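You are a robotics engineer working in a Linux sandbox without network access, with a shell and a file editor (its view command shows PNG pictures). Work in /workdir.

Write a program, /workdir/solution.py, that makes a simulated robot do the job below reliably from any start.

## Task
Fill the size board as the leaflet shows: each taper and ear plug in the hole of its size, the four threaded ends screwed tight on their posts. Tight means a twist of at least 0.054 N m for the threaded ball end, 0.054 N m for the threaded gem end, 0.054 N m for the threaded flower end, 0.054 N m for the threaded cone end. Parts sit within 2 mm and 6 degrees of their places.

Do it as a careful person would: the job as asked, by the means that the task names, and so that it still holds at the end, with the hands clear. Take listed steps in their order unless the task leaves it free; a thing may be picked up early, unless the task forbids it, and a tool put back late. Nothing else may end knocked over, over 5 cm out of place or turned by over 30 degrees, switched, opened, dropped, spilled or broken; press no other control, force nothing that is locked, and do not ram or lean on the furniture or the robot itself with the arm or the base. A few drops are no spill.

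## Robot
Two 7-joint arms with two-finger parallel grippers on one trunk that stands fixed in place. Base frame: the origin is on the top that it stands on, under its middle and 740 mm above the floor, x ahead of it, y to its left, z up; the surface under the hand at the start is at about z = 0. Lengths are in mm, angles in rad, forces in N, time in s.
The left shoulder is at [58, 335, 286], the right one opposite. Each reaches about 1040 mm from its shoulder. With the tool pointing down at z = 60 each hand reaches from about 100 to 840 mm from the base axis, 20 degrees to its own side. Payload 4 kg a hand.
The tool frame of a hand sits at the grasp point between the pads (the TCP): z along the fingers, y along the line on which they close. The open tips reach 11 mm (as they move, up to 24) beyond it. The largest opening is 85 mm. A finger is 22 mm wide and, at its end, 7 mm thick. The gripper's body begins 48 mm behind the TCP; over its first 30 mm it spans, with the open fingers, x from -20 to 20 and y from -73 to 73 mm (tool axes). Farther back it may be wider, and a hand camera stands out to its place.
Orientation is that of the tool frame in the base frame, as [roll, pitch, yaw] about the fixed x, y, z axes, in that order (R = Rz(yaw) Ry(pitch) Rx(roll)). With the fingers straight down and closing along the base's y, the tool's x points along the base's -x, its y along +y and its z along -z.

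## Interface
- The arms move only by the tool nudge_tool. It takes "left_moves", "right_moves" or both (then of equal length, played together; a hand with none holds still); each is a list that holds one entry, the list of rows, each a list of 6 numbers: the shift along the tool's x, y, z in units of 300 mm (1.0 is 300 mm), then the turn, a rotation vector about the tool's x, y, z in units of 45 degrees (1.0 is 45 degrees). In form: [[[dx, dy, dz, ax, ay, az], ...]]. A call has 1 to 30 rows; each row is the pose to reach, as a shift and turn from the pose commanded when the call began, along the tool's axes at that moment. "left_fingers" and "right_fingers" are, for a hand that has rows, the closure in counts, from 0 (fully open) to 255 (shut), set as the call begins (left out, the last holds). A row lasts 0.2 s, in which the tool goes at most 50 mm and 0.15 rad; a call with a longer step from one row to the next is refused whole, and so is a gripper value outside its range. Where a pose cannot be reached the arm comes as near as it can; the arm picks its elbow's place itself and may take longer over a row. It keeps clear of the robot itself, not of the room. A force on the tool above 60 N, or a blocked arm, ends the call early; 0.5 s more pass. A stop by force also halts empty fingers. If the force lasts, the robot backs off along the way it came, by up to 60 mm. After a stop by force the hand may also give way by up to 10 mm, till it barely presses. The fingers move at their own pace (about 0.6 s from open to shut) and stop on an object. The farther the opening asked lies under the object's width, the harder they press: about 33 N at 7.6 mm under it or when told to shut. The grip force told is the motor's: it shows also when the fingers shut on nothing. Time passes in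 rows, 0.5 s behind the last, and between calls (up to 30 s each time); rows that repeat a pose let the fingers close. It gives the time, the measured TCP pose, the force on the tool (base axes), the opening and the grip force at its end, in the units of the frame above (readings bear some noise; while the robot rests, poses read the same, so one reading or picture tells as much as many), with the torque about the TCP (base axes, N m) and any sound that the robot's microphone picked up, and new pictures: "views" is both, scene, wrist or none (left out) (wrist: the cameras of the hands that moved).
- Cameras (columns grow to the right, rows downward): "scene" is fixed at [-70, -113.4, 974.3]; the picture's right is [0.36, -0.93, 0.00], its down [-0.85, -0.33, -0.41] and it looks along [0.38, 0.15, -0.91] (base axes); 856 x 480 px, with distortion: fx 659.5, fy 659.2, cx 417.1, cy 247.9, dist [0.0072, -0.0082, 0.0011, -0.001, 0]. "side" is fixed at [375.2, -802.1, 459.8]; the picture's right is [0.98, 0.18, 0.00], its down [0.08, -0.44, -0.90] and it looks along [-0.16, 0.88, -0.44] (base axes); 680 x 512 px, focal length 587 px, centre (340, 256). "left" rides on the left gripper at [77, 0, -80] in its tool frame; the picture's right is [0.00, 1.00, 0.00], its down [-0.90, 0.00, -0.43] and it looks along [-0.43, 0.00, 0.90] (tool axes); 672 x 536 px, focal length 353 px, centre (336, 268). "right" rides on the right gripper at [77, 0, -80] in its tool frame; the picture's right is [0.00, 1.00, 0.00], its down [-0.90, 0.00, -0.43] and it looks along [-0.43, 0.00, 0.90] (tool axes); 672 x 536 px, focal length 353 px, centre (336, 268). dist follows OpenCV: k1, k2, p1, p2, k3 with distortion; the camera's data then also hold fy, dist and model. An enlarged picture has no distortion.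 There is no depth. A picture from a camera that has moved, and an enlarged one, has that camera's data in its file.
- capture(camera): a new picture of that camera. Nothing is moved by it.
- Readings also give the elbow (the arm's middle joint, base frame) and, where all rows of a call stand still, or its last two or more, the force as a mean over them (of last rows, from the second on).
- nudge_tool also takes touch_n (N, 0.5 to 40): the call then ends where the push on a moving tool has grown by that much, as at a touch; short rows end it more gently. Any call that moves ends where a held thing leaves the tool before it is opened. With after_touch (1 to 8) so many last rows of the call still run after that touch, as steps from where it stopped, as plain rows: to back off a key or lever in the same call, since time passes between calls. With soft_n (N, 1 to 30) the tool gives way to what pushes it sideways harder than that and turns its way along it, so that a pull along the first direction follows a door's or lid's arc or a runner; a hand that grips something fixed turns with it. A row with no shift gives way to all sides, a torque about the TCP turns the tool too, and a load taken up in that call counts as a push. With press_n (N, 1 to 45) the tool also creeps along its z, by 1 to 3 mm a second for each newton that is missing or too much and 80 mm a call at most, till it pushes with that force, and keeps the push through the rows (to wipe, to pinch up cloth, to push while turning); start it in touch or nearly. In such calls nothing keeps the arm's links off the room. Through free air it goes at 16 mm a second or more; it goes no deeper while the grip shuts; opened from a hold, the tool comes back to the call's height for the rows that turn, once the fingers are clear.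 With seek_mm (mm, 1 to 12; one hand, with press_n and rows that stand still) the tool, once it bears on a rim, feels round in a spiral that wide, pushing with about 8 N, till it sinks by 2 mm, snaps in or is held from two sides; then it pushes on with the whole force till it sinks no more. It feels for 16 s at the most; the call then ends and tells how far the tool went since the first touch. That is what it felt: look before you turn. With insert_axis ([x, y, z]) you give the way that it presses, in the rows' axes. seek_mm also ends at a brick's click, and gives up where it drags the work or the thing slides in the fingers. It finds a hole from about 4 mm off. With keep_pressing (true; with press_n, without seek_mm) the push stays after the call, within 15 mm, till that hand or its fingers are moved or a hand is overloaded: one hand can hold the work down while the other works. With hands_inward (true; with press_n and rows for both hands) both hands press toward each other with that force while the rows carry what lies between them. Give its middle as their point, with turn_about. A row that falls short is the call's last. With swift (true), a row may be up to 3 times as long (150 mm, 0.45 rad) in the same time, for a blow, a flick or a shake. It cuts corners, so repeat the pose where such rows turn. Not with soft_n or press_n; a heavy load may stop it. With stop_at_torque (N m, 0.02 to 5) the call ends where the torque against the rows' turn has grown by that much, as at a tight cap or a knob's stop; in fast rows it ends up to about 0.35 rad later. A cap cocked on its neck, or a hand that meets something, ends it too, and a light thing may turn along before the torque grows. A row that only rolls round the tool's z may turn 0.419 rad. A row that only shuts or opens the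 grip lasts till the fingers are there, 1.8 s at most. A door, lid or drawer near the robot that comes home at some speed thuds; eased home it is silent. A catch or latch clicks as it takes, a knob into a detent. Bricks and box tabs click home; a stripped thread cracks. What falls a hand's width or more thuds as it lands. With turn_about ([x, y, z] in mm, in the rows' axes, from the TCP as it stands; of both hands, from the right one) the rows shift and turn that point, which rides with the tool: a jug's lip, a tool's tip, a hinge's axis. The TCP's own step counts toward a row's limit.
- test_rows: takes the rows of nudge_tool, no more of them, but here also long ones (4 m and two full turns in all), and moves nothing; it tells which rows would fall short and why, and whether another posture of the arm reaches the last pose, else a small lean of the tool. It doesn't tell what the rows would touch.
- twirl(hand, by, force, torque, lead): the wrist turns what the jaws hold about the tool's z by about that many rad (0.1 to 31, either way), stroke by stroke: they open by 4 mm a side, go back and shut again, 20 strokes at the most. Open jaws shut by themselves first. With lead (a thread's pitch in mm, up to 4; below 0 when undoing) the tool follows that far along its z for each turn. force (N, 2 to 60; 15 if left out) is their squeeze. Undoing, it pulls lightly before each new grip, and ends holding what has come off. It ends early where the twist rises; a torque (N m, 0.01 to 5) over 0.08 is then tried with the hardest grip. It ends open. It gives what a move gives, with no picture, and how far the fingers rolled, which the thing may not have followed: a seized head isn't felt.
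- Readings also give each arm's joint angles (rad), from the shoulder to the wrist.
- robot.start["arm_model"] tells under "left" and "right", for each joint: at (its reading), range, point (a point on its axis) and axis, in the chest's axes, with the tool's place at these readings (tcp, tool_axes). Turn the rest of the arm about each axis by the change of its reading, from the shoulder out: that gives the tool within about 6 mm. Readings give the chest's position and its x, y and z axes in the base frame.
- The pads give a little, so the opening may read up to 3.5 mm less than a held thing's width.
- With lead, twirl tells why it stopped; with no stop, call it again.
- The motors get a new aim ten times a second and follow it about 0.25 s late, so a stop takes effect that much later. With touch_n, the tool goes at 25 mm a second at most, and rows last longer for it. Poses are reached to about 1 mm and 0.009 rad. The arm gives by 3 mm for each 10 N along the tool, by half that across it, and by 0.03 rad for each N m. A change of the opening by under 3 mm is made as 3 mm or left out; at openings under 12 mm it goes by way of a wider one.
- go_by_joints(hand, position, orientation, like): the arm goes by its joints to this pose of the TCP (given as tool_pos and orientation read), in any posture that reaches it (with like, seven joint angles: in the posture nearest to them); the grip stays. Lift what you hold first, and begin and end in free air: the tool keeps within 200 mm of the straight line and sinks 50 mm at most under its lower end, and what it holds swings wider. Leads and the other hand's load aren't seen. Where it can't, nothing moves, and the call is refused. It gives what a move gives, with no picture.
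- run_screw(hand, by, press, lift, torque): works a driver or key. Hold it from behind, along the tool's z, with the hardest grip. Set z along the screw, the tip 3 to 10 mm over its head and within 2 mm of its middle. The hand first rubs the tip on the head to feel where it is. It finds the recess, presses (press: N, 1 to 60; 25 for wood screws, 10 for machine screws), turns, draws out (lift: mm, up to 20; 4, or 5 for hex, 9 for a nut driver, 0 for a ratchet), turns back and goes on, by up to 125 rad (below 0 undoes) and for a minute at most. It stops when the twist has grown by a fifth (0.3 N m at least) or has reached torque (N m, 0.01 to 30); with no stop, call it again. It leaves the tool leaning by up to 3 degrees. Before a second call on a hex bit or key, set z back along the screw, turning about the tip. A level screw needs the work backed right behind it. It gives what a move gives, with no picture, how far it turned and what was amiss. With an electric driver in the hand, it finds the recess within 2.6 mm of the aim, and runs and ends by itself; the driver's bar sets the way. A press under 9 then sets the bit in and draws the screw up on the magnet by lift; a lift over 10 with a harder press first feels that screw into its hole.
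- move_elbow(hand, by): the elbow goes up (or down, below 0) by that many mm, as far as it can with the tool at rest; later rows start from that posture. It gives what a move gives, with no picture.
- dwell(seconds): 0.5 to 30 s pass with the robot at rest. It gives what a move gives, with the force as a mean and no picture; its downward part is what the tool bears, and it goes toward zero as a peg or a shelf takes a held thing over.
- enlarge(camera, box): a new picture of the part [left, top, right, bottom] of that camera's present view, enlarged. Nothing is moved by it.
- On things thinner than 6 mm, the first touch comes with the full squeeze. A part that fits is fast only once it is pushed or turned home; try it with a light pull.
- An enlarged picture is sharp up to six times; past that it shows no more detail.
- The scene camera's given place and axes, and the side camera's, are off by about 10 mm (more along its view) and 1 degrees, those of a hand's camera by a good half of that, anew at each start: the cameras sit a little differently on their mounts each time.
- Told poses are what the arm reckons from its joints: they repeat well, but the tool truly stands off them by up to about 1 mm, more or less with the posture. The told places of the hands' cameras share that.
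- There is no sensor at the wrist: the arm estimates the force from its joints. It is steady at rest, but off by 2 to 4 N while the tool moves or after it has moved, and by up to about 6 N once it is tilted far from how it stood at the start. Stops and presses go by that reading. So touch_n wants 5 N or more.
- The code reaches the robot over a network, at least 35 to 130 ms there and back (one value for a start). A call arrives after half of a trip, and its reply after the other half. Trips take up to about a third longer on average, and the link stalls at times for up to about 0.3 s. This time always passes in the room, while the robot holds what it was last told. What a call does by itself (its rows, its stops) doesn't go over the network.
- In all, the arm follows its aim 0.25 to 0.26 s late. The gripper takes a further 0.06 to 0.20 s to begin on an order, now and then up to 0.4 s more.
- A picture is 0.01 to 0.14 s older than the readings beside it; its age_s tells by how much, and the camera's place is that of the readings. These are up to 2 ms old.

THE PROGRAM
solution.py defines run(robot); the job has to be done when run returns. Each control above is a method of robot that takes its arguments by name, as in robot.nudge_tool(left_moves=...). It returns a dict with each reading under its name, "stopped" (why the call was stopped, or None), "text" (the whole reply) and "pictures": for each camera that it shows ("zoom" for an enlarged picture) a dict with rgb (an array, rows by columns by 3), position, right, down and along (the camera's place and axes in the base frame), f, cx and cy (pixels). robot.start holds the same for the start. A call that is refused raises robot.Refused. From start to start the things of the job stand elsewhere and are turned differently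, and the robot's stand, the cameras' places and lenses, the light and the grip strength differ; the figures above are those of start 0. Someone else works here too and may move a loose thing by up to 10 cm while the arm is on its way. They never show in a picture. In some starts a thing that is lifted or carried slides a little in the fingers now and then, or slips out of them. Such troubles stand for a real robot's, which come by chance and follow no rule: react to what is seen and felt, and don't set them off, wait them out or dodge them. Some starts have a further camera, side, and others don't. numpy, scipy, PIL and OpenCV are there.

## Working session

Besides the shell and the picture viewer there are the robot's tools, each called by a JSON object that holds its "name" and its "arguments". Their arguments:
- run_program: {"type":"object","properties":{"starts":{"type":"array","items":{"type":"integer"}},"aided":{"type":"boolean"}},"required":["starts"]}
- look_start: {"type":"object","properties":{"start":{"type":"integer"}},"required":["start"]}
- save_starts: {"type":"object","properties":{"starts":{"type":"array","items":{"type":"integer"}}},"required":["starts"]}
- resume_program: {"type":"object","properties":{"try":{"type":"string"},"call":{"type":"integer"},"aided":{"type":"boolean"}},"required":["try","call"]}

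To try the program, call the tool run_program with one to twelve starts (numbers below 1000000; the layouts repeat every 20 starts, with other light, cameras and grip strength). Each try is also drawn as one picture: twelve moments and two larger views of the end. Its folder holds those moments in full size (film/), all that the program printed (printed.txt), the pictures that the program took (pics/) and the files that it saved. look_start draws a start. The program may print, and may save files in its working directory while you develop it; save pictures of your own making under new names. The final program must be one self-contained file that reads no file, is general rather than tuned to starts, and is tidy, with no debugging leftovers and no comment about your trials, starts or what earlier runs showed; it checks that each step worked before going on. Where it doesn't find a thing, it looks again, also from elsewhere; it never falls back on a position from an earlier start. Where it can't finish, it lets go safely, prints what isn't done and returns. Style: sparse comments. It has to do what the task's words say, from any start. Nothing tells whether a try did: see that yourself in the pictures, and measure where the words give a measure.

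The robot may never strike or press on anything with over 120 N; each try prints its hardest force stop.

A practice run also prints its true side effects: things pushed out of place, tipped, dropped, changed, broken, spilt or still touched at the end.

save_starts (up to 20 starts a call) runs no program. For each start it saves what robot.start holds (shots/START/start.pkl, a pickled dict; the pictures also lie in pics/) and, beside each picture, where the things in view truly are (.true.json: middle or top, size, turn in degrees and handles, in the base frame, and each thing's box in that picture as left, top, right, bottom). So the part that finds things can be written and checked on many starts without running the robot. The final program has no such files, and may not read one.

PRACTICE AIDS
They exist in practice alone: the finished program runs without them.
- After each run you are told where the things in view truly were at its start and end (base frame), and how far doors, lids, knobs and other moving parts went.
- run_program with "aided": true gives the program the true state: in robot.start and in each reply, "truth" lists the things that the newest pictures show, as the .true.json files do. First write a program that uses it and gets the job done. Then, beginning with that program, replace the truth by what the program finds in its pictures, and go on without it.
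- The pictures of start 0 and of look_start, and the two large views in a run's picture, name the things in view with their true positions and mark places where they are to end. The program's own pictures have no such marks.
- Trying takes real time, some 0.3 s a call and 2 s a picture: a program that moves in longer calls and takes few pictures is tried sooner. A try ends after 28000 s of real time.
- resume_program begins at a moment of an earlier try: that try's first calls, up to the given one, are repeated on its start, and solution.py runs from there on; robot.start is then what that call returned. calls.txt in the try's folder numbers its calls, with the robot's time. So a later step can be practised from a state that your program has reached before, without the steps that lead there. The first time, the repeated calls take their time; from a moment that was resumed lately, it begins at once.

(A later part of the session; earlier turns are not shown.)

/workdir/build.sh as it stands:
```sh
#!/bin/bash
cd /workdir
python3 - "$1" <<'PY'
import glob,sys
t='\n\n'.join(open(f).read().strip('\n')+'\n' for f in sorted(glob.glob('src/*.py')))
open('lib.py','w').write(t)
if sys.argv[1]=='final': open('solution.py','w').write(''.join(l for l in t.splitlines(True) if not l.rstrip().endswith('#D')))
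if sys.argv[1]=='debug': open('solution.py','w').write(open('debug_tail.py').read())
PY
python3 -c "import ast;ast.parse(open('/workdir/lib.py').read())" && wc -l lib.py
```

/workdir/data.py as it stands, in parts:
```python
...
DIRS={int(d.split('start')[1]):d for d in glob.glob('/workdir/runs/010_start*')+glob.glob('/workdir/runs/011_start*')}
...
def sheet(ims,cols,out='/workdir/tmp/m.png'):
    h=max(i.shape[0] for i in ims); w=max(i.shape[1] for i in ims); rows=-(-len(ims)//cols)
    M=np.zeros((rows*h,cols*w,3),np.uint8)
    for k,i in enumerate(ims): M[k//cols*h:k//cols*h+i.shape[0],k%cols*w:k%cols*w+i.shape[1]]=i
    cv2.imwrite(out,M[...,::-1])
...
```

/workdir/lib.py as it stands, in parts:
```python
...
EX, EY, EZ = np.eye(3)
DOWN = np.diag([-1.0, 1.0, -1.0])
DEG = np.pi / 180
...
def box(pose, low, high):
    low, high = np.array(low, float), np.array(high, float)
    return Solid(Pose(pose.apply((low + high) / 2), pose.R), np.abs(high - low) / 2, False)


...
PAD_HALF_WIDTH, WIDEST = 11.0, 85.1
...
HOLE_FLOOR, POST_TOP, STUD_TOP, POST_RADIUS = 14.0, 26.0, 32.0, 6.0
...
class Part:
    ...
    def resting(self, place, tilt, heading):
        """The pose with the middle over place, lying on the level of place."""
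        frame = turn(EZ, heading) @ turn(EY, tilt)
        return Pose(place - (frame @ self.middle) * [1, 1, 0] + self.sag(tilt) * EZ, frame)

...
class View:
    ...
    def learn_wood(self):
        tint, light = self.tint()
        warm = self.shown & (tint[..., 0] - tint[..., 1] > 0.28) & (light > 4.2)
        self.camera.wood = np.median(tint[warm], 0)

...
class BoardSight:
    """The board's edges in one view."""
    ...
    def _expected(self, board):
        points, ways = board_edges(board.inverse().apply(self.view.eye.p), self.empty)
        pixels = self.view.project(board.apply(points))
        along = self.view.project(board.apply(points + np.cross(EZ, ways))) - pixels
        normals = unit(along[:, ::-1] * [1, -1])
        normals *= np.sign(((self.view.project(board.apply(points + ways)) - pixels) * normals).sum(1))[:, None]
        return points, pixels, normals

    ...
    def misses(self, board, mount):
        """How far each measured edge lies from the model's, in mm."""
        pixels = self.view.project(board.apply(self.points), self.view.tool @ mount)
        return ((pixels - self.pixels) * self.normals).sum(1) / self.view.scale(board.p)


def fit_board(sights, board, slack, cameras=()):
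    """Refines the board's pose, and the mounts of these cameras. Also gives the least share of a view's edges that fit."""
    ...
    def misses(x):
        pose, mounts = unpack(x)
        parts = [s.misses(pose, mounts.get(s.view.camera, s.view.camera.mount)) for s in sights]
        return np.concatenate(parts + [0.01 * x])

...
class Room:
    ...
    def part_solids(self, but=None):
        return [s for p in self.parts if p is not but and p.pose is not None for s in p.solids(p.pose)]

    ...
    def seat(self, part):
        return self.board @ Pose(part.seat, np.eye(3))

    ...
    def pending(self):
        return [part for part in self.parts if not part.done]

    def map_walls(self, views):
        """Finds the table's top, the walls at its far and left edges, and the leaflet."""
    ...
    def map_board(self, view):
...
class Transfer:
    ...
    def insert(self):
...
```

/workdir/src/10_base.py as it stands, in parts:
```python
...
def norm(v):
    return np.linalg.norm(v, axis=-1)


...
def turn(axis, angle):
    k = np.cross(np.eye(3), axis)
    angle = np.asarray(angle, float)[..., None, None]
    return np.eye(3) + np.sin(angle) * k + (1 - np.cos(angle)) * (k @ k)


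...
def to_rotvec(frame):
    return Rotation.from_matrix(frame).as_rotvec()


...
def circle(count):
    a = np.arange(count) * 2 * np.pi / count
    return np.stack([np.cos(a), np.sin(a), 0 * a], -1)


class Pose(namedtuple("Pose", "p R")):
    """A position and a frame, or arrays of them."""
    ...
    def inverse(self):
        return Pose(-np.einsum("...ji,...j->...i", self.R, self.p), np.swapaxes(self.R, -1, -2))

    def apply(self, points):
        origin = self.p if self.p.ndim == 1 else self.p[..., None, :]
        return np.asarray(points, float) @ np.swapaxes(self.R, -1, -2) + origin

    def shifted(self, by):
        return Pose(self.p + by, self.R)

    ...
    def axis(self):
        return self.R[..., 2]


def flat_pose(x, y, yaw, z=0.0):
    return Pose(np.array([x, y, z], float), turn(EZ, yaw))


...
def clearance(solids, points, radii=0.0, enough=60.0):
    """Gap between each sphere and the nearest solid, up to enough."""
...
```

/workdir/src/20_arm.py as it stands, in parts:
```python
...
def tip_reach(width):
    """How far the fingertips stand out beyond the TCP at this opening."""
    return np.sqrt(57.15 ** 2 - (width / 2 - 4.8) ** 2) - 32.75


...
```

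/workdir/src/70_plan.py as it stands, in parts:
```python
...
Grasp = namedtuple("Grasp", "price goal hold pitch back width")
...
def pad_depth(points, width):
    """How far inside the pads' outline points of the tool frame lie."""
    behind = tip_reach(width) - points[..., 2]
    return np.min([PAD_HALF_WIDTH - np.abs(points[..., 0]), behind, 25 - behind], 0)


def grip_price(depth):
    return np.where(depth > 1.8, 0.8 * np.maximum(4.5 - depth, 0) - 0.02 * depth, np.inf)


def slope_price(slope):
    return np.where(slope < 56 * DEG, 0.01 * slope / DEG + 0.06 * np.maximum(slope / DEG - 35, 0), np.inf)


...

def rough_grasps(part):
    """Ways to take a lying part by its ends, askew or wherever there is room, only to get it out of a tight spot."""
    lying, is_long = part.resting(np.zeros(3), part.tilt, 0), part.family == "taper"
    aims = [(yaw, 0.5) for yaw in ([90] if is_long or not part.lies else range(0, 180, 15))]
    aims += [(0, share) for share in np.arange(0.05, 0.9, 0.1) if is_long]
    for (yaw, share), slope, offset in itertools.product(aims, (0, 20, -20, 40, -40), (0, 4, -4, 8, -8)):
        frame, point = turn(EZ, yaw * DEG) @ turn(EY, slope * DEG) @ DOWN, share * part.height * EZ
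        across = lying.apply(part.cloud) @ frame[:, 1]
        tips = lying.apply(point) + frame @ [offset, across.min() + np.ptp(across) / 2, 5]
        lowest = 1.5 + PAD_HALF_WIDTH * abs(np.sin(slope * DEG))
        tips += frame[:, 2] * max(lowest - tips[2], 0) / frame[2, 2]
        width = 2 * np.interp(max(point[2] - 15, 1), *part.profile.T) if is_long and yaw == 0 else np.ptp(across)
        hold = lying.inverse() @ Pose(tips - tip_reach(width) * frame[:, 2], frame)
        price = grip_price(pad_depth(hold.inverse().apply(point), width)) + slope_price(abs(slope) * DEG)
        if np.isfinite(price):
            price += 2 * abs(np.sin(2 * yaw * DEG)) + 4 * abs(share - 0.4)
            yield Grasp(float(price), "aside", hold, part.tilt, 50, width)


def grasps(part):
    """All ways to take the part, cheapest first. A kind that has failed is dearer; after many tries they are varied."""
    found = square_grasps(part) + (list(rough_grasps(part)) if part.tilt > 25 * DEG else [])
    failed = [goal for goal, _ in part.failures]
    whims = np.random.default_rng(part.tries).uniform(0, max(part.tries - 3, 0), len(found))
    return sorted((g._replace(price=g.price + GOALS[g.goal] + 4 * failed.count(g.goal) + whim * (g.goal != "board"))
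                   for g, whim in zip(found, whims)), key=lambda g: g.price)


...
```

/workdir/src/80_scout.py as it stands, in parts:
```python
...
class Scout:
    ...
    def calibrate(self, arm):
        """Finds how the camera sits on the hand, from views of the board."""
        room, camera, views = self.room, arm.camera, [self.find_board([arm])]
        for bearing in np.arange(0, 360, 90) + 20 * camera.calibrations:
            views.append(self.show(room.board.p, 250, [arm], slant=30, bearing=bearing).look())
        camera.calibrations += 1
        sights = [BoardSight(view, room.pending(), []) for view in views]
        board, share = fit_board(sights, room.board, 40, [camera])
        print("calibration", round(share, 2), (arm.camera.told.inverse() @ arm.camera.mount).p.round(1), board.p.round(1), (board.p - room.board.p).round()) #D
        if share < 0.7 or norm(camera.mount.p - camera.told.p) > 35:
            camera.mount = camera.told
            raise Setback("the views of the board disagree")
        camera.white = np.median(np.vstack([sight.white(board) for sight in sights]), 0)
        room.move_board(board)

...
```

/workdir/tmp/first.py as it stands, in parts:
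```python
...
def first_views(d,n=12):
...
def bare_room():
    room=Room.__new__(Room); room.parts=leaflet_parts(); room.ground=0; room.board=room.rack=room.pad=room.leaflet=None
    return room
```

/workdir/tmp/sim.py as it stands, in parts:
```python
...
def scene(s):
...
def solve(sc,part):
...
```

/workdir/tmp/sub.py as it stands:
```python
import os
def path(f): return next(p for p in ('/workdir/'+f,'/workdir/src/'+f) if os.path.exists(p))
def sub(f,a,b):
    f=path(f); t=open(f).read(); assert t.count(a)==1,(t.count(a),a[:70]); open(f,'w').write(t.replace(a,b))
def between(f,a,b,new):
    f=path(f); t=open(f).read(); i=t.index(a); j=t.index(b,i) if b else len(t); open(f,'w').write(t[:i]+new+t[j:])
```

```bash
cd /workdir; cat > tmp/t3.py <<'E'
import sys; sys.path.insert(0,'/workdir/tmp')
from first import *
d='runs/022_start19'
V,cams=first_views(d,12)
for v in V[:2]: v.learn_wood()
room=bare_room(); room.map_walls(V[:2]); ims=[]
for W in (V[7:12],):
    room.map_board(W[0]); c=W[0].camera
    for rep in range(3):
        S=[BoardSight(v,room.pending(),[]) for v in W]
        b,q=fit_board(S,room.board,40 if rep==0 else 3,[c]); e=c.told.inverse()@c.mount; room.board=b
        print(sh(b),e.p,to_rotvec(e.R)/DEG,[round(np.sum(np.abs(s.misses(b,c.mount))<.7)/s.count,2) for s in S],[round(float(np.median(np.abs(s.misses(b,c.mount)))),2) for s in S])
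for v in W:
    im=v.rgb.copy(); s=BoardSight(v,room.pending(),[]); 
    for p in s._expected(room.board)[1].astype(int): cv2.circle(im,tuple(map(int,p)),1,(255,0,0),-1)
    ims.append(cv2.resize(im,None,fx=.7,fy=.7,interpolation=cv2.INTER_AREA)); print(v.tool.p)
sheet(ims,3,'tmp/o.png')
E
python3 tmp/t3.py
```

```text
([307.4, -31.1], -0.3) [-2.96 -0.91 11.89] [-0.04  0.11  0.21] [np.float64(0.95), np.float64(0.84), np.float64(0.97), np.float64(0.96), np.float64(0.89)] [0.24, 0.31, 0.2, 0.17, 0.31]
([307.4, -31.1], -0.3) [-2.96 -0.91 11.89] [-0.04  0.11  0.21] [np.float64(0.95), np.float64(0.84), np.float64(0.97), np.float64(0.96), np.float64(0.89)] [0.24, 0.31, 0.2, 0.17, 0.31]
([307.4, -31.1], -0.3) [-2.96 -0.91 11.89] [-0.04  0.11  0.21] [np.float64(0.95), np.float64(0.84), np.float64(0.97), np.float64(0.96), np.float64(0.89)] [0.24, 0.31, 0.2, 0.17, 0.31]
[312.3  -29.96 302.09]
[283.05 -29.53 154.19]
[305.08 -51.78 153.66]
[320.58 -45.97 153.74]
[306.02  -8.01 154.25]
```

View /workdir/tmp/o.png

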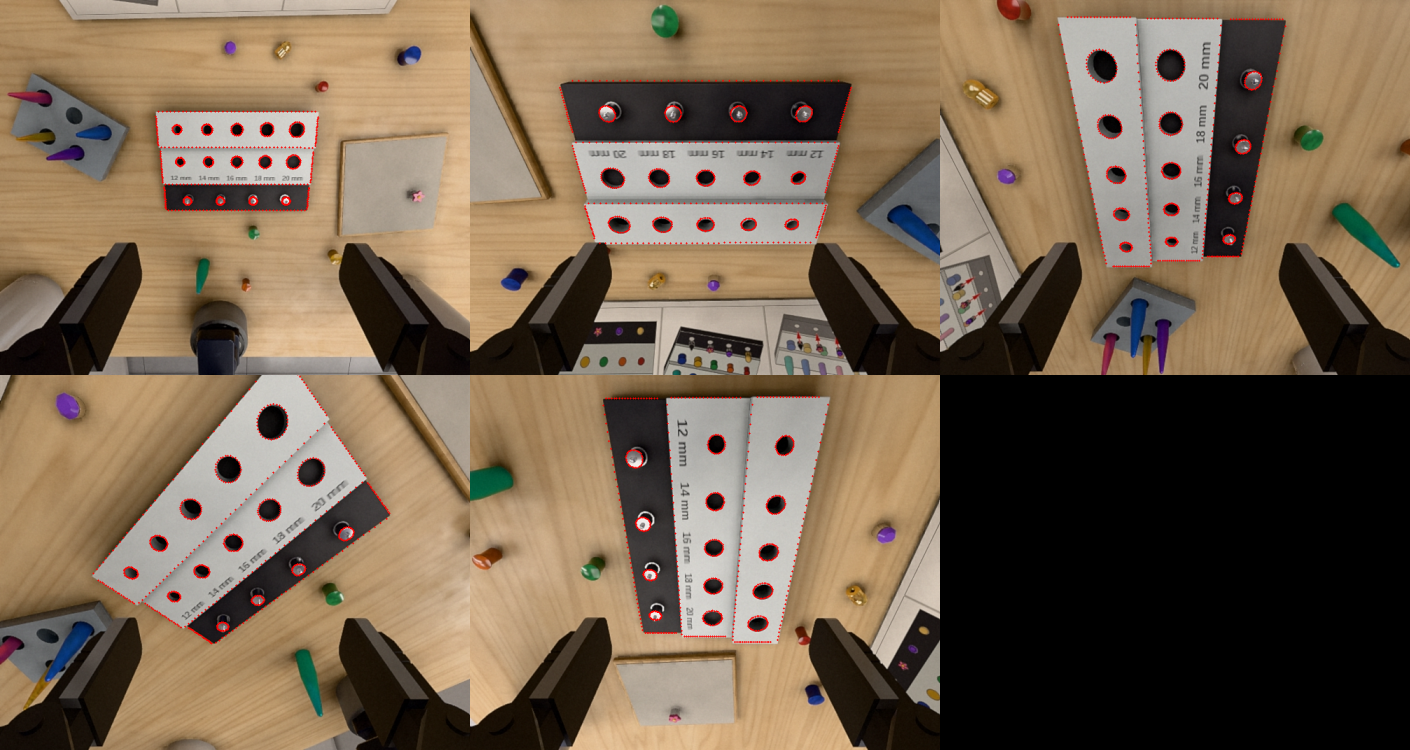

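```bash
cd /workdir; python3 - <<'E'
import sys; sys.path.insert(0,'tmp')
from sub import *
sub('80_scout.py','if share < 0.7 or norm(camera','if share < 0.6 or norm(camera')
E
./build.sh debug; ls DROP 2>/dev/null; du -sh runs; df -h /workdir | tail -1
```

```text
2005 lib.py
6.5G	runs
/dev/vda        252G  8.3G   73G  11% /
```

{"name": "run_program", "arguments": {"starts": [1160,1001,2008,2014,2027,2035,2046,2057]}}

```text
start 1160: the program ran to its end; ended at 2115 s after 856 calls; force stops 0; side effects: none; picture: runs/026_start1160/film.png
truly, at the start (base frame, mm): stretching taper middle [259.0, 261.0, 37.0], turned -101.0 degrees; stone ear plug middle [156.0, -213.0, 19.0], turned -93.0 degrees; stretching taper middle [311.0, 273.0, 38.0], turned -101.0 degrees; stone ear plug middle [416.0, -242.0, 10.0], turned 41.0 degrees; stretching taper middle [251.0, 216.0, 40.0], turned -101.0 degrees; stone ear plug middle [95.0, -123.0, 10.0], turned 100.0 degrees; stretching taper middle [293.0, 185.0, 41.0], turned -101.0 degrees; stone ear plug middle [94.0, 23.0, 10.0], turned -86.0 degrees; stretching taper middle [306.0, 375.0, 39.0], turned -107.0 degrees; stone ear plug middle [360.0, -39.0, 10.0], turned -171.0 degrees; threaded ball end middle [266.0, -377.0, 7.0], turned -106.0 degrees; threaded gem end middle [133.0, -35.0, 8.0], turned -20.0 degrees; threaded flower end middle [229.0, -251.0, 16.0], turned 164.0 degrees; threaded cone end middle [367.0, 23.0, 6.0], turned 89.0 degrees; pompom keyring middle [599.0, -310.0, 309.0], turned -94.0 degrees; leaflet middle [504.0, -4.0, 133.0], turned -91.0 degrees
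truly, at the end (base frame, mm): stretching taper middle [306.0, 104.0, 47.0], turned 118.0 degrees; stone ear plug middle [259.0, 104.0, 24.0], turned 43.0 degrees; stretching taper middle [306.0, 62.0, 48.0], turned -105.0 degrees; stone ear plug middle [259.0, 62.0, 24.0], turned -46.0 degrees; stretching taper middle [306.0, 20.0, 50.0], turned -130.0 degrees; stone ear plug middle [259.0, 20.0, 24.0], turned -126.0 degrees; stretching taper middle [306.0, -22.0, 51.0], turned -117.0 degrees; stone ear plug middle [259.0, -22.0, 24.0], turned -69.0 degrees; stretching taper middle [305.0, -64.0, 53.0], turned -176.0 degrees; stone ear plug middle [258.0, -64.0, 24.0], turned 159.0 degrees; threaded ball end middle [199.0, 95.0, 37.0], turned 179.0 degrees; threaded gem end middle [200.0, 45.0, 34.0], turned 35.0 degrees; threaded flower end middle [200.0, -6.0, 33.0], turned 178.0 degrees; threaded cone end middle [200.0, -55.0, 37.0], turned -75.0 degrees; pompom keyring middle [599.0, -490.0, 309.0], turned -84.0 degrees; pompom keyring middle [599.0, -400.0, 309.0], turned -89.0 degrees
Setback with the 18 mm ear plug: the 18 mm ear plug isn't where it was.
Setback with the 18 mm ear plug: it was elsewhere.
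END real 1207 cpu 135

start 1001: the program ran to its end; ended at 2178 s after 962 calls; force stops 0; side effects: none; picture: runs/026_start1001/film.png
truly, at the start (base frame, mm): stretching taper middle [371.0, 211.0, 37.0], turned -91.0 degrees; stone ear plug middle [198.0, -276.0, 7.0], turned -90.0 degrees; stretching taper middle [420.0, 232.0, 38.0], turned -91.0 degrees; stone ear plug middle [162.0, -300.0, 10.0], turned 168.0 degrees; stretching taper middle [370.0, 166.0, 40.0], turned -91.0 degrees; stone ear plug middle [131.0, -248.0, 10.0], turned -43.0 degrees; stretching taper middle [417.0, 142.0, 41.0], turned -91.0 degrees; stone ear plug middle [164.0, -171.0, 10.0], turned -82.0 degrees; stretching taper middle [230.0, 241.0, 39.0], turned -7.0 degrees; stone ear plug middle [180.0, -55.0, 10.0], turned -57.0 degrees; threaded ball end middle [395.0, -305.0, 7.0], turned 30.0 degrees; threaded gem end middle [410.0, -236.0, 8.0], turned 102.0 degrees; threaded flower end middle [146.0, -134.0, 7.0], turned -171.0 degrees; threaded cone end middle [360.0, -465.0, 6.0], turned 176.0 degrees; leaflet middle [551.0, -123.0, 133.0], turned -92.0 degrees; suede tassel middle [649.0, 250.0, 305.0], turned -86.0 degrees
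truly, at the end (base frame, mm): stretching taper middle [356.0, 4.0, 47.0], turned -174.0 degrees; stone ear plug middle [309.0, 4.0, 24.0], turned 54.0 degrees; stretching taper middle [356.0, -38.0, 48.0], turned 178.0 degrees; stone ear plug middle [309.0, -38.0, 24.0], turned -62.0 degrees; stretching taper middle [356.0, -80.0, 50.0], turned -150.0 degrees; stone ear plug middle [309.0, -80.0, 24.0], turned -134.0 degrees; stretching taper middle [356.0, -122.0, 51.0], turned 173.0 degrees; stone ear plug middle [309.0, -122.0, 24.0], turned -46.0 degrees; stretching taper middle [355.0, -164.0, 53.0], turned -101.0 degrees; stone ear plug middle [309.0, -164.0, 24.0], turned 154.0 degrees; threaded ball end middle [250.0, -5.0, 37.0], turned 78.0 degrees; threaded gem end middle [250.0, -55.0, 34.0], turned 130.0 degrees; threaded flower end middle [250.0, -106.0, 33.0], turned -143.0 degrees; threaded cone end middle [250.0, -155.0, 37.0], turned -148.0 degrees; pompom keyring middle [649.0, -500.0, 309.0], turned -89.0 degrees; suede tassel middle [649.0, 340.0, 305.0], turned -91.0 degrees
Setback with the 12 mm ear plug: the 12 mm ear plug doesn't go in.
REFUSED it found no way there; nothing moved
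END real 1207 cpu 118

start 2008: the program ran to its end; ended at 1929 s after 809 calls; force stops 0; side effects: none; picture: runs/026_start2008/film.png
truly, at the start (base frame, mm): stretching taper middle [198.0, 324.0, 37.0], turned -104.0 degrees; stone ear plug middle [133.0, -40.0, 10.0], turned 147.0 degrees; stretching taper middle [250.0, 334.0, 38.0], turned -104.0 degrees; stone ear plug middle [142.0, -325.0, 10.0], turned 3.0 degrees; stretching taper middle [187.0, 280.0, 40.0], turned -104.0 degrees; stone ear plug middle [44.0, -171.0, 10.0], turned 120.0 degrees; stretching taper middle [228.0, 247.0, 41.0], turned -104.0 degrees; stone ear plug middle [400.0, -152.0, 19.0], turned 95.0 degrees; stretching taper middle [321.0, 437.0, 39.0], turned 144.0 degrees; stone ear plug middle [147.0, 101.0, 10.0], turned -180.0 degrees; threaded ball end middle [346.0, -76.0, 7.0], turned 18.0 degrees; threaded gem end middle [130.0, 64.0, 8.0], turned -34.0 degrees; threaded flower end middle [420.0, -73.0, 7.0], turned 109.0 degrees; threaded cone end middle [263.0, -88.0, 6.0], turned -70.0 degrees; leaflet middle [561.0, 25.0, 133.0], turned -92.0 degrees; suede tassel middle [649.0, 400.0, 305.0], turned -86.0 degrees
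truly, at the end (base frame, mm): stretching taper middle [356.0, 154.0, 47.0], turned 93.0 degrees; stone ear plug middle [309.0, 154.0, 24.0], turned -79.0 degrees; stretching taper middle [355.0, 112.0, 48.0], turned -117.0 degrees; stone ear plug middle [309.0, 112.0, 24.0], turned -114.0 degrees; stretching taper middle [355.0, 70.0, 50.0], turned -121.0 degrees; stone ear plug middle [309.0, 70.0, 24.0], turned -169.0 degrees; stretching taper middle [356.0, 28.0, 51.0], turned -122.0 degrees; stone ear plug middle [308.0, 28.0, 24.0], turned 177.0 degrees; stretching taper middle [355.0, -14.0, 53.0], turned 70.0 degrees; stone ear plug middle [309.0, -14.0, 24.0], turned 70.0 degrees; threaded ball end middle [249.0, 145.0, 37.0], turned 94.0 degrees; threaded gem end middle [249.0, 95.0, 34.0], turned -88.0 degrees; threaded flower end middle [249.0, 45.0, 33.0], turned 56.0 degrees; threaded cone end middle [250.0, -5.0, 37.0], turned -34.0 degrees; pompom keyring middle [649.0, -440.0, 309.0], turned -84.0 degrees; suede tassel middle [649.0, 490.0, 305.0], turned -91.0 degrees
END real 1105 cpu 104

start 2014: the program ran to its end; ended at 2797 s after 1150 calls; force stops 0; side effects: none; picture: runs/026_start2014/film.png
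truly, at the start (base frame, mm): stretching taper middle [268.0, 238.0, 37.0], turned -92.0 degrees; stone ear plug middle [229.0, -328.0, 19.0], turned 90.0 degrees; stretching taper middle [317.0, 259.0, 38.0], turned -92.0 degrees; stone ear plug middle [198.0, -235.0, 8.0], turned -90.0 degrees; stretching taper middle [267.0, 193.0, 40.0], turned -92.0 degrees; stone ear plug middle [432.0, -70.0, 10.0], turned -24.0 degrees; stretching taper middle [314.0, 170.0, 41.0], turned -92.0 degrees; stone ear plug middle [303.0, -392.0, 10.0], turned 105.0 degrees; stretching taper middle [146.0, 14.0, 39.0], turned -165.0 degrees; stone ear plug middle [48.0, -168.0, 10.0], turned 153.0 degrees; threaded ball end middle [135.0, -147.0, 7.0], turned 176.0 degrees; threaded gem end middle [201.0, -186.0, 7.0], turned -74.0 degrees; threaded flower end middle [243.0, -252.0, 16.0], turned -64.0 degrees; threaded cone end middle [139.0, -335.0, 6.0], turned 131.0 degrees; pompom keyring middle [649.0, -360.0, 309.0], turned -94.0 degrees; suede tassel middle [649.0, 390.0, 305.0], turned -91.0 degrees
truly, at the end (base frame, mm): stretching taper middle [356.0, 54.0, 47.0], turned 127.0 degrees; stone ear plug middle [309.0, 54.0, 24.0], turned -154.0 degrees; stretching taper middle [356.0, 12.0, 48.0], turned -100.0 degrees; stone ear plug middle [309.0, 12.0, 24.0], turned 169.0 degrees; stretching taper middle [356.0, -30.0, 50.0], turned -26.0 degrees; stone ear plug middle [309.0, -30.0, 24.0], turned -36.0 degrees; stretching taper middle [356.0, -72.0, 51.0], turned -154.0 degrees; stone ear plug middle [309.0, -72.0, 24.0], turned 98.0 degrees; stretching taper middle [356.0, -114.0, 53.0], turned 149.0 degrees; stone ear plug middle [309.0, -114.0, 24.0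], turned -77.0 degrees; threaded ball end middle [250.0, 45.0, 37.0], turned -78.0 degrees; threaded gem end middle [250.0, -5.0, 34.0], turned 2.0 degrees; threaded flower end middle [250.0, -54.0, 33.0], turned -44.0 degrees; threaded cone end middle [250.0, -105.0, 37.0], turned 175.0 degrees; pompom keyring middle [649.0, -540.0, 309.0], turned -84.0 degrees; pompom keyring middle [649.0, -450.0, 309.0], turned -89.0 degrees
Setback with the 16 mm taper: stopped (right hand): the held thing left the tool; the commanded pose is now the measured one.
Setback with the 16 mm taper: it was elsewhere.
Setback with the 14 mm ear plug: stopped in row 4 (left hand): the held thing left the tool; the commanded pose is now the measured one.
Setback with the 14 mm ear plug: it was elsewhere.
Setback with the 18 mm ear plug: stopped (right hand): the held thing left the tool; the commanded pose is now the measured one.
Setback with the 18 mm ear plug: stopped (right hand): the held thing left the tool; the commanded pose is now the measured one.
END real 1476 cpu 196

start 2027: the program ran to its end; ended at 2427 s after 994 calls; force stops 0; side effects: none; picture: runs/026_start2027/film.png
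truly, at the start (base frame, mm): stretching taper middle [201.0, 367.0, 37.0], turned -112.0 degrees; stone ear plug middle [80.0, -35.0, 10.0], turned -165.0 degrees; stretching taper middle [254.0, 370.0, 38.0], turned -112.0 degrees; stone ear plug middle [361.0, -230.0, 10.0], turned -104.0 degrees; stretching taper middle [184.0, 325.0, 40.0], turned -112.0 degrees; stone ear plug middle [166.0, -278.0, 10.0], turned 65.0 degrees; stretching taper middle [220.0, 286.0, 41.0], turned -112.0 degrees; stone ear plug middle [222.0, -292.0, 10.0], turned -145.0 degrees; stretching taper middle [322.0, 307.0, 39.0], turned -23.0 degrees; stone ear plug middle [390.0, -171.0, 10.0], turned -110.0 degrees; threaded ball end middle [299.0, -219.0, 16.0], turned 13.0 degrees; threaded gem end middle [115.0, 70.0, 8.0], turned -29.0 degrees; threaded flower end middle [34.0, -97.0, 7.0], turned 0.0 degrees; threaded cone end middle [108.0, -187.0, 6.0], turned -174.0 degrees; pompom keyring middle [599.0, -260.0, 309.0], turned -94.0 degrees; leaflet middle [509.0, 88.0, 133.0], turned -81.0 degrees
truly, at the end (base frame, mm): stretching taper middle [305.0, 154.0, 47.0], turned 161.0 degrees; stone ear plug middle [259.0, 154.0, 24.0], turned -154.0 degrees; stretching taper middle [306.0, 112.0, 48.0], turned -119.0 degrees; stone ear plug middle [258.0, 112.0, 24.0], turned -52.0 degrees; stretching taper middle [306.0, 70.0, 50.0], turned -146.0 degrees; stone ear plug middle [258.0, 70.0, 24.0], turned -162.0 degrees; stretching taper middle [306.0, 28.0, 51.0], turned -129.0 degrees; stone ear plug middle [259.0, 28.0, 24.0], turned -97.0 degrees; stretching taper middle [306.0, -14.0, 53.0], turned -34.0 degrees; stone ear plug middle [259.0, -14.0, 24.0],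 turned -24.0 degrees; threaded ball end middle [199.0, 145.0, 37.0], turned 14.0 degrees; threaded gem end middle [199.0, 95.0, 34.0], turned -102.0 degrees; threaded flower end middle [200.0, 44.0, 33.0], turned -149.0 degrees; threaded cone end middle [199.0, -5.0, 37.0], turned 45.0 degrees; pompom keyring middle [599.0, -440.0, 309.0], turned -84.0 degrees; suede tassel middle [599.0, 490.0, 305.0], turned -91.0 degrees
Setback with the 14 mm ear plug: the 14 mm ear plug isn't where it was.
Setback with the 14 mm ear plug: it was elsewhere.
Setback with the threaded cone end: the fingers didn't get hold of the threaded cone end.
END real 1310 cpu 150

start 2035: the program ran to its end; ended at 2141 s after 912 calls; force stops 0; side effects: none; picture: runs/026_start2035/film.png
truly, at the start (base frame, mm): stretching taper middle [272.0, 311.0, 37.0], turned -78.0 degrees; stone ear plug middle [157.0, -6.0, 10.0], turned -135.0 degrees; stretching taper middle [315.0, 342.0, 38.0], turned -78.0 degrees; stone ear plug middle [159.0, 249.0, 10.0], turned 63.0 degrees; stretching taper middle [282.0, 267.0, 40.0], turned -78.0 degrees; stone ear plug middle [144.0, -103.0, 10.0], turned 1.0 degrees; stretching taper middle [333.0, 254.0, 41.0], turned -78.0 degrees; stone ear plug middle [199.0, -44.0, 10.0], turned -105.0 degrees; stretching taper middle [184.0, 403.0, 39.0], turned 116.0 degrees; stone ear plug middle [433.0, -196.0, 10.0], turned -62.0 degrees; threaded ball end middle [285.0, -286.0, 7.0], turned 45.0 degrees; threaded gem end middle [156.0, 73.0, 8.0], turned 70.0 degrees; threaded flower end middle [54.0, -126.0, 7.0], turned 103.0 degrees; threaded cone end middle [278.0, -189.0, 16.0], turned 115.0 degrees; suede tassel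 middle [649.0, 400.0, 305.0], turned -86.0 degrees; leaflet middle [542.0, 107.0, 133.0], turned -95.0 degrees
truly, at the end (base frame, mm): stretching taper middle [356.0, 154.0, 47.0], turned 101.0 degrees; stone ear plug middle [309.0, 154.0, 24.0], turned -162.0 degrees; stretching taper middle [356.0, 112.0, 48.0], turned -65.0 degrees; stone ear plug middle [309.0, 112.0, 24.0], turned 2.0 degrees; stretching taper middle [356.0, 70.0, 50.0], turned -121.0 degrees; stone ear plug middle [309.0, 69.0, 24.0], turned 58.0 degrees; stretching taper middle [356.0, 28.0, 51.0], turned 177.0 degrees; stone ear plug middle [309.0, 28.0, 24.0], turned 32.0 degrees; stretching taper middle [356.0, -14.0, 53.0], turned 129.0 degrees; stone ear plug middle [309.0, -14.0, 24.0], turned 139.0 degrees; threaded ball end middle [250.0, 145.0, 37.0], turned -40.0 degrees; threaded gem end middle [250.0, 95.0, 34.0], turned 66.0 degrees; threaded flower end middle [249.0, 44.0, 33.0], turned 147.0 degrees; threaded cone end middle [250.0, -5.0, 37.0], turned -155.0 degrees; pompom keyring middle [649.0, -440.0, 309.0], turned -84.0 degrees; suede tassel middle [649.0, 490.0, 305.0], turned -91.0 degrees
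Setback with the 20 mm taper: the fingers didn't get hold of the 20 mm taper.
Setback with the 14 mm ear plug: the 14 mm ear plug isn't where it was.
Setback with the 14 mm ear plug: it was elsewhere.
Setback with the threaded cone end: the threaded cone end isn't where it was.
END real 1194 cpu 131

start 2046: the program ran to its end; ended at 6578 s after 3719 calls; force stops 0; side effects: none; picture: runs/026_start2046/film.png
truly, at the start (base frame, mm): stretching taper middle [251.0, 157.0, 37.0], turned -107.0 degrees; stone ear plug middle [119.0, -266.0, 10.0], turned 158.0 degrees; stretching taper middle [303.0, 164.0, 38.0], turned -107.0 degrees; stone ear plug middle [124.0, -200.0, 10.0], turned 103.0 degrees; stretching taper middle [237.0, 114.0, 40.0], turned -107.0 degrees; stone ear plug middle [30.0, -412.0, 10.0], turned 2.0 degrees; stretching taper middle [276.0, 79.0, 41.0], turned -107.0 degrees; stone ear plug middle [417.0, -465.0, 10.0], turned -69.0 degrees; stretching taper middle [175.0, 32.0, 39.0], turned 2.0 degrees; stone ear plug middle [389.0, 51.0, 10.0], turned 110.0 degrees; threaded ball end middle [307.0, -475.0, 7.0], turned 57.0 degrees; threaded gem end middle [181.0, -375.0, 8.0], turned -58.0 degrees; threaded flower end middle [503.0, -396.0, 7.0], turned 180.0 degrees; threaded cone end middle [109.0, -497.0, 6.0], turned -55.0 degrees; pompom keyring middle [649.0, -460.0, 309.0], turned -94.0 degrees; suede tassel middle [649.0, 290.0, 305.0], turned -91.0 degrees
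truly, at the end (base frame, mm): stretching taper middle [355.0, -47.0, 47.0], turned -57.0 degrees; stone ear plug middle [308.0, -85.0, 24.0], turned 72.0 degrees; stretching taper middle [356.0, -88.0, 48.0], turned -144.0 degrees; stone ear plug middle [400.0, 270.0, 10.0], turned -118.0 degrees; stretching taper middle [356.0, -130.0, 50.0], turned -142.0 degrees; stone ear plug middle [309.0, -130.0, 24.0], turned -49.0 degrees; stretching taper middle [356.0, -173.0, 51.0], turned -107.0 degrees; stone ear plug middle [308.0, -172.0, 24.0], turned -171.0 degrees; stretching taper middle [356.0, -214.0, 53.0], turned 111.0 degrees; stone ear plug middle [309.0, -215.0, 24.0], turned -12.0 degrees; threaded ball end middle [250.0, -55.0, 37.0], turned -36.0 degrees; threaded gem end middle [250.0, -105.0, 34.0], turned 62.0 degrees; threaded flower end middle [250.0, -155.0, 33.0], turned -97.0 degrees; threaded cone end middle [250.0, -205.0, 37.0], turned -44.0 degrees; pompom keyring middle [649.0, -460.0, 309.0], turned -94.0 degrees; pompom keyring middle [649.0, -550.0, 309.0], turned -89.0 degrees
tback with the 20 mm taper: the 20 mm taper doesn't go in.
Setback with the 12 mm ear plug: stopped in row 2 (left hand): the held thing left the tool; the commanded pose is now the measured one.
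Setback with the 12 mm ear plug: it was elsewhere.
Setback with the 12 mm ear plug: no grasp gets at the 12 mm ear plug.
Setback with the 12 mm ear plug: no grasp gets at the 12 mm ear plug.
Setback with the 12 mm ear plug: no grasp gets at the 12 mm ear plug.
Setback with the 12 mm ear plug: no grasp gets at the 12 mm ear plug.
Setback with the 12 mm ear plug: no grasp gets at the 12 mm ear plug.
Setback with the 12 mm ear plug: no grasp gets at the 12 mm ear plug.
Setback with the 12 mm ear plug: no grasp gets at the 12 mm ear plug.
Setback with the 14 mm ear plug: the 14 mm ear plug isn't where it was.
Setback with the 14 mm ear plug: it was elsewhere.
Setback with the 16 mm ear plug: stopped in row 6 (left hand): the held thing left the tool; the commanded pose is now the measured one.
Setback with the 16 mm ear plug: stopped (left hand): the held thing left the tool; the commanded pose is now the measured one.
Setback with the 16 mm ear plug: it was elsewhere.
Setback with the 12 mm ear plug: no grasp gets at the 12 mm ear plug.
Setback with the 12 mm ear plug: no grasp gets at the 12 mm ear plug.
Setback with the 12 mm ear plug: no grasp gets at the 12 mm ear plug.
Setback with the 12 mm ear plug: no grasp gets at the 12 mm ear plug.
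Setback with the 12 mm ear plug: no grasp gets at the 12 mm ear plug.
Setback with the 12 mm ear plug: no grasp gets at the 12 mm ear plug.
Setback with the 12 mm ear plug: no grasp gets at the 12 mm ear plug.
Setback with the 12 mm ear plug: no grasp gets at the 12 mm ear plug.
Setback with the 12 mm ear plug: no grasp gets at the 12 mm ear plug.
Setback with the 12 mm ear plug: no grasp gets at the 12 mm ear plug.
Setback with the 12 mm ear plug: no grasp gets at the 12 mm ear plug.
Setback with the 12 mm ear plug: no grasp gets at the 12 mm ear plug.
Setback with the 12 mm ear plug: no grasp gets at the 12 mm ear plug.
Setback with the 12 mm ear plug: no grasp gets at the 12 mm ear plug.
Setback with the 14 mm ear plug: stopped (left hand): the held thing left the tool; the commanded pose is now the measured one.
Not done: the 12 mm ear plug (no grasp gets at the 12 mm ear plug).
Not done: the 14 mm ear plug (stopped (left hand): the held thing left the tool; the commanded pose is now the measured one).
END real 3245 cpu 453

start 2057: the program ran to its end; ended at 1725 s after 766 calls; force stops 0; side effects: none; picture: runs/026_start2057/film.png
truly, at the start (base frame, mm): stretching taper middle [295.0, 163.0, 37.0], turned -103.0 degrees; stone ear plug middle [175.0, -75.0, 10.0], turned 160.0 degrees; stretching taper middle [346.0, 175.0, 38.0], turned -103.0 degrees; stone ear plug middle [90.0, -149.0, 10.0], turned 142.0 degrees; stretching taper middle [285.0, 119.0, 40.0], turned -103.0 degrees; stone ear plug middle [462.0, -304.0, 10.0], turned -36.0 degrees; stretching taper middle [327.0, 87.0, 41.0], turned -103.0 degrees; stone ear plug middle [446.0, -148.0, 10.0], turned -116.0 degrees; stretching taper middle [177.0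, 183.0, 39.0], turned 114.0 degrees; stone ear plug middle [308.0, -446.0, 10.0], turned -98.0 degrees; threaded ball end middle [169.0, -366.0, 7.0], turned -137.0 degrees; threaded gem end middle [165.0, -306.0, 8.0], turned -95.0 degrees; threaded flower end middle [364.0, -337.0, 16.0], turned -46.0 degrees; threaded cone end middle [360.0, -279.0, 16.0], turned 74.0 degrees; pompom keyring middle [649.0, -590.0, 309.0], turned -84.0 degrees; pompom keyring middle [649.0, -500.0, 309.0], turned -89.0 degrees
truly, at the end (base frame, mm): stretching taper middle [356.0, 4.0, 47.0], turned -156.0 degrees; stone ear plug middle [309.0, 4.0, 24.0], turned -178.0 degrees; stretching taper middle [356.0, -38.0, 48.0], turned -154.0 degrees; stone ear plug middle [309.0, -38.0, 24.0], turned -176.0 degrees; stretching taper middle [356.0, -80.0, 50.0], turned -155.0 degrees; stone ear plug middle [309.0, -80.0, 24.0], turned -11.0 degrees; stretching taper middle [356.0, -123.0, 51.0], turned -177.0 degrees; stone ear plug middle [309.0, -122.0, 24.0], turned 85.0 degrees; stretching taper middle [356.0, -164.0, 53.0], turned 71.0 degrees; stone ear plug middle [309.0, -164.0, 24.0], turned 90.0 degrees; threaded ball end middle [250.0, -5.0, 37.0], turned 169.0 degrees; threaded gem end middle [250.0, -55.0, 34.0], turned 69.0 degrees; threaded flower end middle [250.0, -104.0, 33.0], turned 17.0 degrees; threaded cone end middle [250.0, -155.0, 37.0], turned 167.0 degrees; pompom keyring middle [649.0, -500.0, 309.0], turned -89.0 degrees; suede tassel middle [649.0, 340.0, 305.0], turned -91.0 degrees
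Setback with the threaded ball end: stopped (right hand): the held thing left the tool; the commanded pose is now the measured one.
END real 1010 cpu 103
```

```bash
cd /workdir; grep -v -E "^  (dump|board 0\.9|board 1|check|joints|twirl)" runs/026_start2046/trace.txt | awk '/PART 20 mm taper/{f=1} f' | head -64 | cut -c1-130; ls runs/026_start2046/film
```

```text
PART 20 mm taper 521
  seen 2 0.8 [175.3  31.7  39.2] 0 0
  plan left board angle 0 pitch 0 open 34 cost 2.3 [ 356. -215.  145.]
  near 0.65 [-0.8 -0.7  0. ]
  grip 20.0 19.8 [0.  0.5 0. ]
  held [0.63, 0.63] [ 1.4  0.4 -0.2] [-0.3  0.2 -0. ] w 20.0
  held [0.62, 0.62] [ 0.1 -0.1 -0. ] [ 0.2 -0.2  0. ] w 20.0
  held [0.67, 0.7] [-0.1 -0.1 -0. ] [-0.  -0.5 -0. ] w 20.0
  touch [ 0.1 -0.1 18.5] [-0.6  1.2  3.8]
  press [ 0.4 -0.3 18.5] [-0.9  1.7  6.8]
  seek [-2.2  0.4 17.3] None
  held [0.43, 0.48] [-5.9  0.   0.3] [0.1 1.  0.1] w 19.5
  down [-0.2  0.1  5.2] [-0.3  1.1  2.7]
Setback with the 20 mm taper: the 20 mm taper doesn't go in.
PART 20 mm taper 594
  seen 2 0.82 [ 161.  -116.1   38.9] 0 0
  plan left board angle 0 pitch 0 open 34 cost 2.9 [ 356. -214.  145.]
  near 0.7 [-0.1 -0.4 -0. ]
  grip 20.0 19.8 [0.2 0.1 0.3]
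  held [0.68, 0.68] [-0.4 -0.1 -0.3] [ 0.  -0.3  0. ] w 20.0
  held [0.71, 0.71] [-0.1  0.2  0.1] [-0.1 -0.1 -0. ] w 20.0
  held [0.71, 0.71] [ 0.  -0.3  0. ] [0.2 0.  0. ] w 20.0
  touch [ 0.3 -0.2  0.2] [-0.7  1.9  3.2]
  press [ 0.5 -0.3  0.2] [-0.4  1.8  6.2]
PART 12 mm ear plug 668
  seen 2 0.78 [ 118.8 -266.3   10. ] 0 0
  plan left standing angle 15 pitch 0 open 28 cost 16.9 [133. -92.  60.]
  near 0.71 [-0.  -0.2  0. ]
  grip 13.1 14.0 [-0.1  0.1  0.1]
  held [0.85, 0.84] [-0.1  0.  -0.3] [ 0.   0.2 -0. ] w 13.1
  held [0.77, 0.77] [-0.  0.  0.] [-0.  -0.3  0.1] w 13.1
  down [0.2 0.5 0. ] [0.  1.3 1.1]
PART 12 mm ear plug 744
  seen 3 0.72 [130.3 -89.3  10.1] 0 0
  plan left board angle 0 pitch 0 open 28 cost 3.4 [309. -47. 134.]
  near 0.73 [ 0.1 -0.3  0. ]
  grip 13.6 14.0 [-0.1  0.2  0.3]
  held [0.65, 0.64] [ 0.8  0.2 -0. ] [0.  1.7 0. ] w 13.6
  held [0.75, 0.75] [ 0.1 -0.1 -0. ] [0.  0.8 0. ] w 13.6
Setback with the 12 mm ear plug: stopped in row 2 (left hand): the held thing left the tool; the commanded pose is now the measure
PART 12 mm ear plug 812
Setback with the 12 mm ear plug: it was elsewhere.
PART 12 mm ear plug 1034
  seen 2 0.79 [308.7 -83.8  24. ] 33 20
Setback with the 12 mm ear plug: no grasp gets at the 12 mm ear plug.
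PART 12 mm ear plug 1073
  seen 2 0.8 [308.6 -83.1  23.4] 26 20
Setback with the 12 mm ear plug: no grasp gets at the 12 mm ear plug.
PART 12 mm ear plug 1088
  seen 2 0.79 [308.5 -83.6  24.1] 31 20
Setback with the 12 mm ear plug: no grasp gets at the 12 mm ear plug.
PART 12 mm ear plug 1104
  seen 2 0.81 [308.6 -83.3  23.5] 30 20
Setback with the 12 mm ear plug: no grasp gets at the 12 mm ear plug.
PART 12 mm ear plug 1119
  seen 2 0.8 [308.7 -83.6  23.8] 32 20
Setback with the 12 mm ear plug: no grasp gets at the 12 mm ear plug.
PART 12 mm ear plug 1135
  seen 2 0.83 [308.4 -83.4  23.6] 31 20
Setback with the 12 mm ear plug: no grasp gets at the 12 mm ear plug.
PART 12 mm ear plug 1150
  seen 2 0.8 [308.6 -83.8  24. ] 34 20
Setback with the 12 mm ear plug: no grasp gets at the 12 mm ear plug.
PART 14 mm ear plug 1165
00_0s.png
01_114s.png
02_321s.png
03_622s.png
04_1184s.png
05_1619s.png
06_2211s.png
07_3018s.png
08_4240s.png
09_4947s.png
10_5777s.png
11_6578s.png
```

```bash
cd /workdir; python3 - <<'E'
import sys; sys.path.insert(0,'tmp')
from sub import *
between('70_plan.py','def rough_grasps(part):','def grasps(part):','''def rough_grasps(part):
    """Ways to take a lying part by its ends, askew or wherever there is room, only to get it out of a tight spot."""
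    lying, is_long = part.resting(np.zeros(3), part.tilt, 0), part.family == "taper"
    buried = max(part.floor - (part.pose.p[2] - lying.p[2]), 0)  # it may lean in a hole
    cloud = lying.apply(part.cloud)
    cloud = cloud[cloud[:, 2] >= min(buried, cloud[:, 2].max() - 1)]
    middle = 0.5 + 0.6 * buried / part.height * np.sign(lying.axis[2])
    aims = [(yaw, middle) for yaw in ([90] if is_long or not part.lies else range(0, 180, 15))]
    aims += [(0, share) for share in np.arange(0.05, 0.9, 0.1) if is_long]
    for (yaw, share), slope, offset in itertools.product(aims, (0, 20, -20, 40, -40), (0, 4, -4, 8, -8)):
        frame, point = turn(EZ, yaw * DEG) @ turn(EY, slope * DEG) @ DOWN, share * part.height * EZ
        across = (cloud - lying.apply(point)) @ frame[:, 1]
        tips = lying.apply(point) + frame @ [offset, across.min() + np.ptp(across) / 2, 5]
        lowest = buried + 1.5 + PAD_HALF_WIDTH * abs(np.sin(slope * DEG))
        tips += frame[:, 2] * max(lowest - tips[2], 0) / frame[2, 2]
        width = 2 * np.interp(max(point[2] - 15, 1), *part.profile.T) if is_long and yaw == 0 else np.ptp(across)
        hold = lying.inverse() @ Pose(tips - tip_reach(width) * frame[:, 2], frame)
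        price = grip_price(pad_depth(hold.inverse().apply(point), width)) + slope_price(abs(slope) * DEG)
        if np.isfinite(price):
            price += 2 * abs(np.sin(2 * yaw * DEG)) + 4 * abs(share - 0.4)
            yield Grasp(float(price), "aside", hold, part.tilt, 50, width)


''')
sub('70_plan.py','''if part.tilt > 25 * DEG else [])
    failed''','''if part.tilt > 25 * DEG else [])
    failed''')
E
./build.sh debug; cat > tmp/t_hole.py <<'E'
import sys; sys.path.insert(0,'/workdir/tmp')
from sim import *
lib.dump=lambda *a:None
n=bad=0
for seed in range(int(sys.argv[1]),int(sys.argv[2])):
    rng=np.random.default_rng(seed); s=rng.choice(sorted(DIRS)); sc=scene(s); room=sc.room
    k=rng.choice([0,1,2,3,5,5,6,6,7,8]); part=room.parts[k]
    for p in room.parts[:k]: p.done=True; p.pose=room.seat(p)
    host=room.parts[rng.integers(k+1,5 if k<5 else 10)]; R=host.pieces[0][-1,1]+.3
    flip=k>4 and R>part.radius and rng.random()<.3
    h=rng.uniform(0,6.28); best=None
    for t in np.arange(0,50,2)*DEG:
        tilt=np.pi-t if flip else t
        pose=part.resting(np.array([0,0,HOLE_FLOOR]),tilt,0)
        C=np.vstack([pose.apply(circle(24)*np.interp(z,*part.profile.T)+z*EZ) for z in np.linspace(0,part.height,60)]); C=C[C[:,2]<host.rim]
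        if np.ptp(C[:,0])>2*R: break
        best=pose.shifted(-(C[:,0].min()+C[:,0].max())/2*EX)
        if rng.random()<.03: break
    part.pose=room.board@flat_pose(*host.seat[:2],h)@best; part.floor=float(host.rim)
    if clearance(room.part_solids(part)+[box(room.board,[26,-112,0],[75,112,28])]*(k>4),part.pose.apply(part.cloud)).min()<0: continue
    t=round(part.tilt/DEG); out,ok=solve(sc,part); n+=1; bad+=not ok
    print(seed,'L',s,part.name,'in',host.name[:5],t,round(h/DEG),' '.join(out),ok,flush=True)
print(n,bad)
E
(timeout 550 python3 tmp/t_hole.py 0 22 > tmp/a.txt 2>&1 &) ; timeout 550 python3 tmp/t_hole.py 22 44; sleep 15; cat tmp/a.txt
```

```text
2009 lib.py
Traceback (most recent call last):
  File "/workdir/tmp/t_hole.py", line 20, in <module>
    if clearance(room.part_solids(part)+[box(room.board,[26,-112,0],[75,112,28])]*(k>4),part.pose.apply(part.cloud)).min()<0: continue
                                        ~~~~~~~~~~~~~~~~~~~~~~~~~~~~~~~~~~~~~~~~~^^~~~~
TypeError: can't multiply sequence by non-int of type 'numpy.bool'Traceback (most recent call last):
  File "/workdir/tmp/t_hole.py", line 20, in <module>
    if clearance(room.part_solids(part)+[box(room.board,[26,-112,0],[75,112,28])]*(k>4),part.pose.apply(part.cloud)).min()<0: continue
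                                        ~~~~~~~~~~~~~~~~~~~~~~~~~~~~~~~~~~~~~~~~~^^~~~~
TypeError: can't multiply sequence by non-int of type 'numpy.bool'
```

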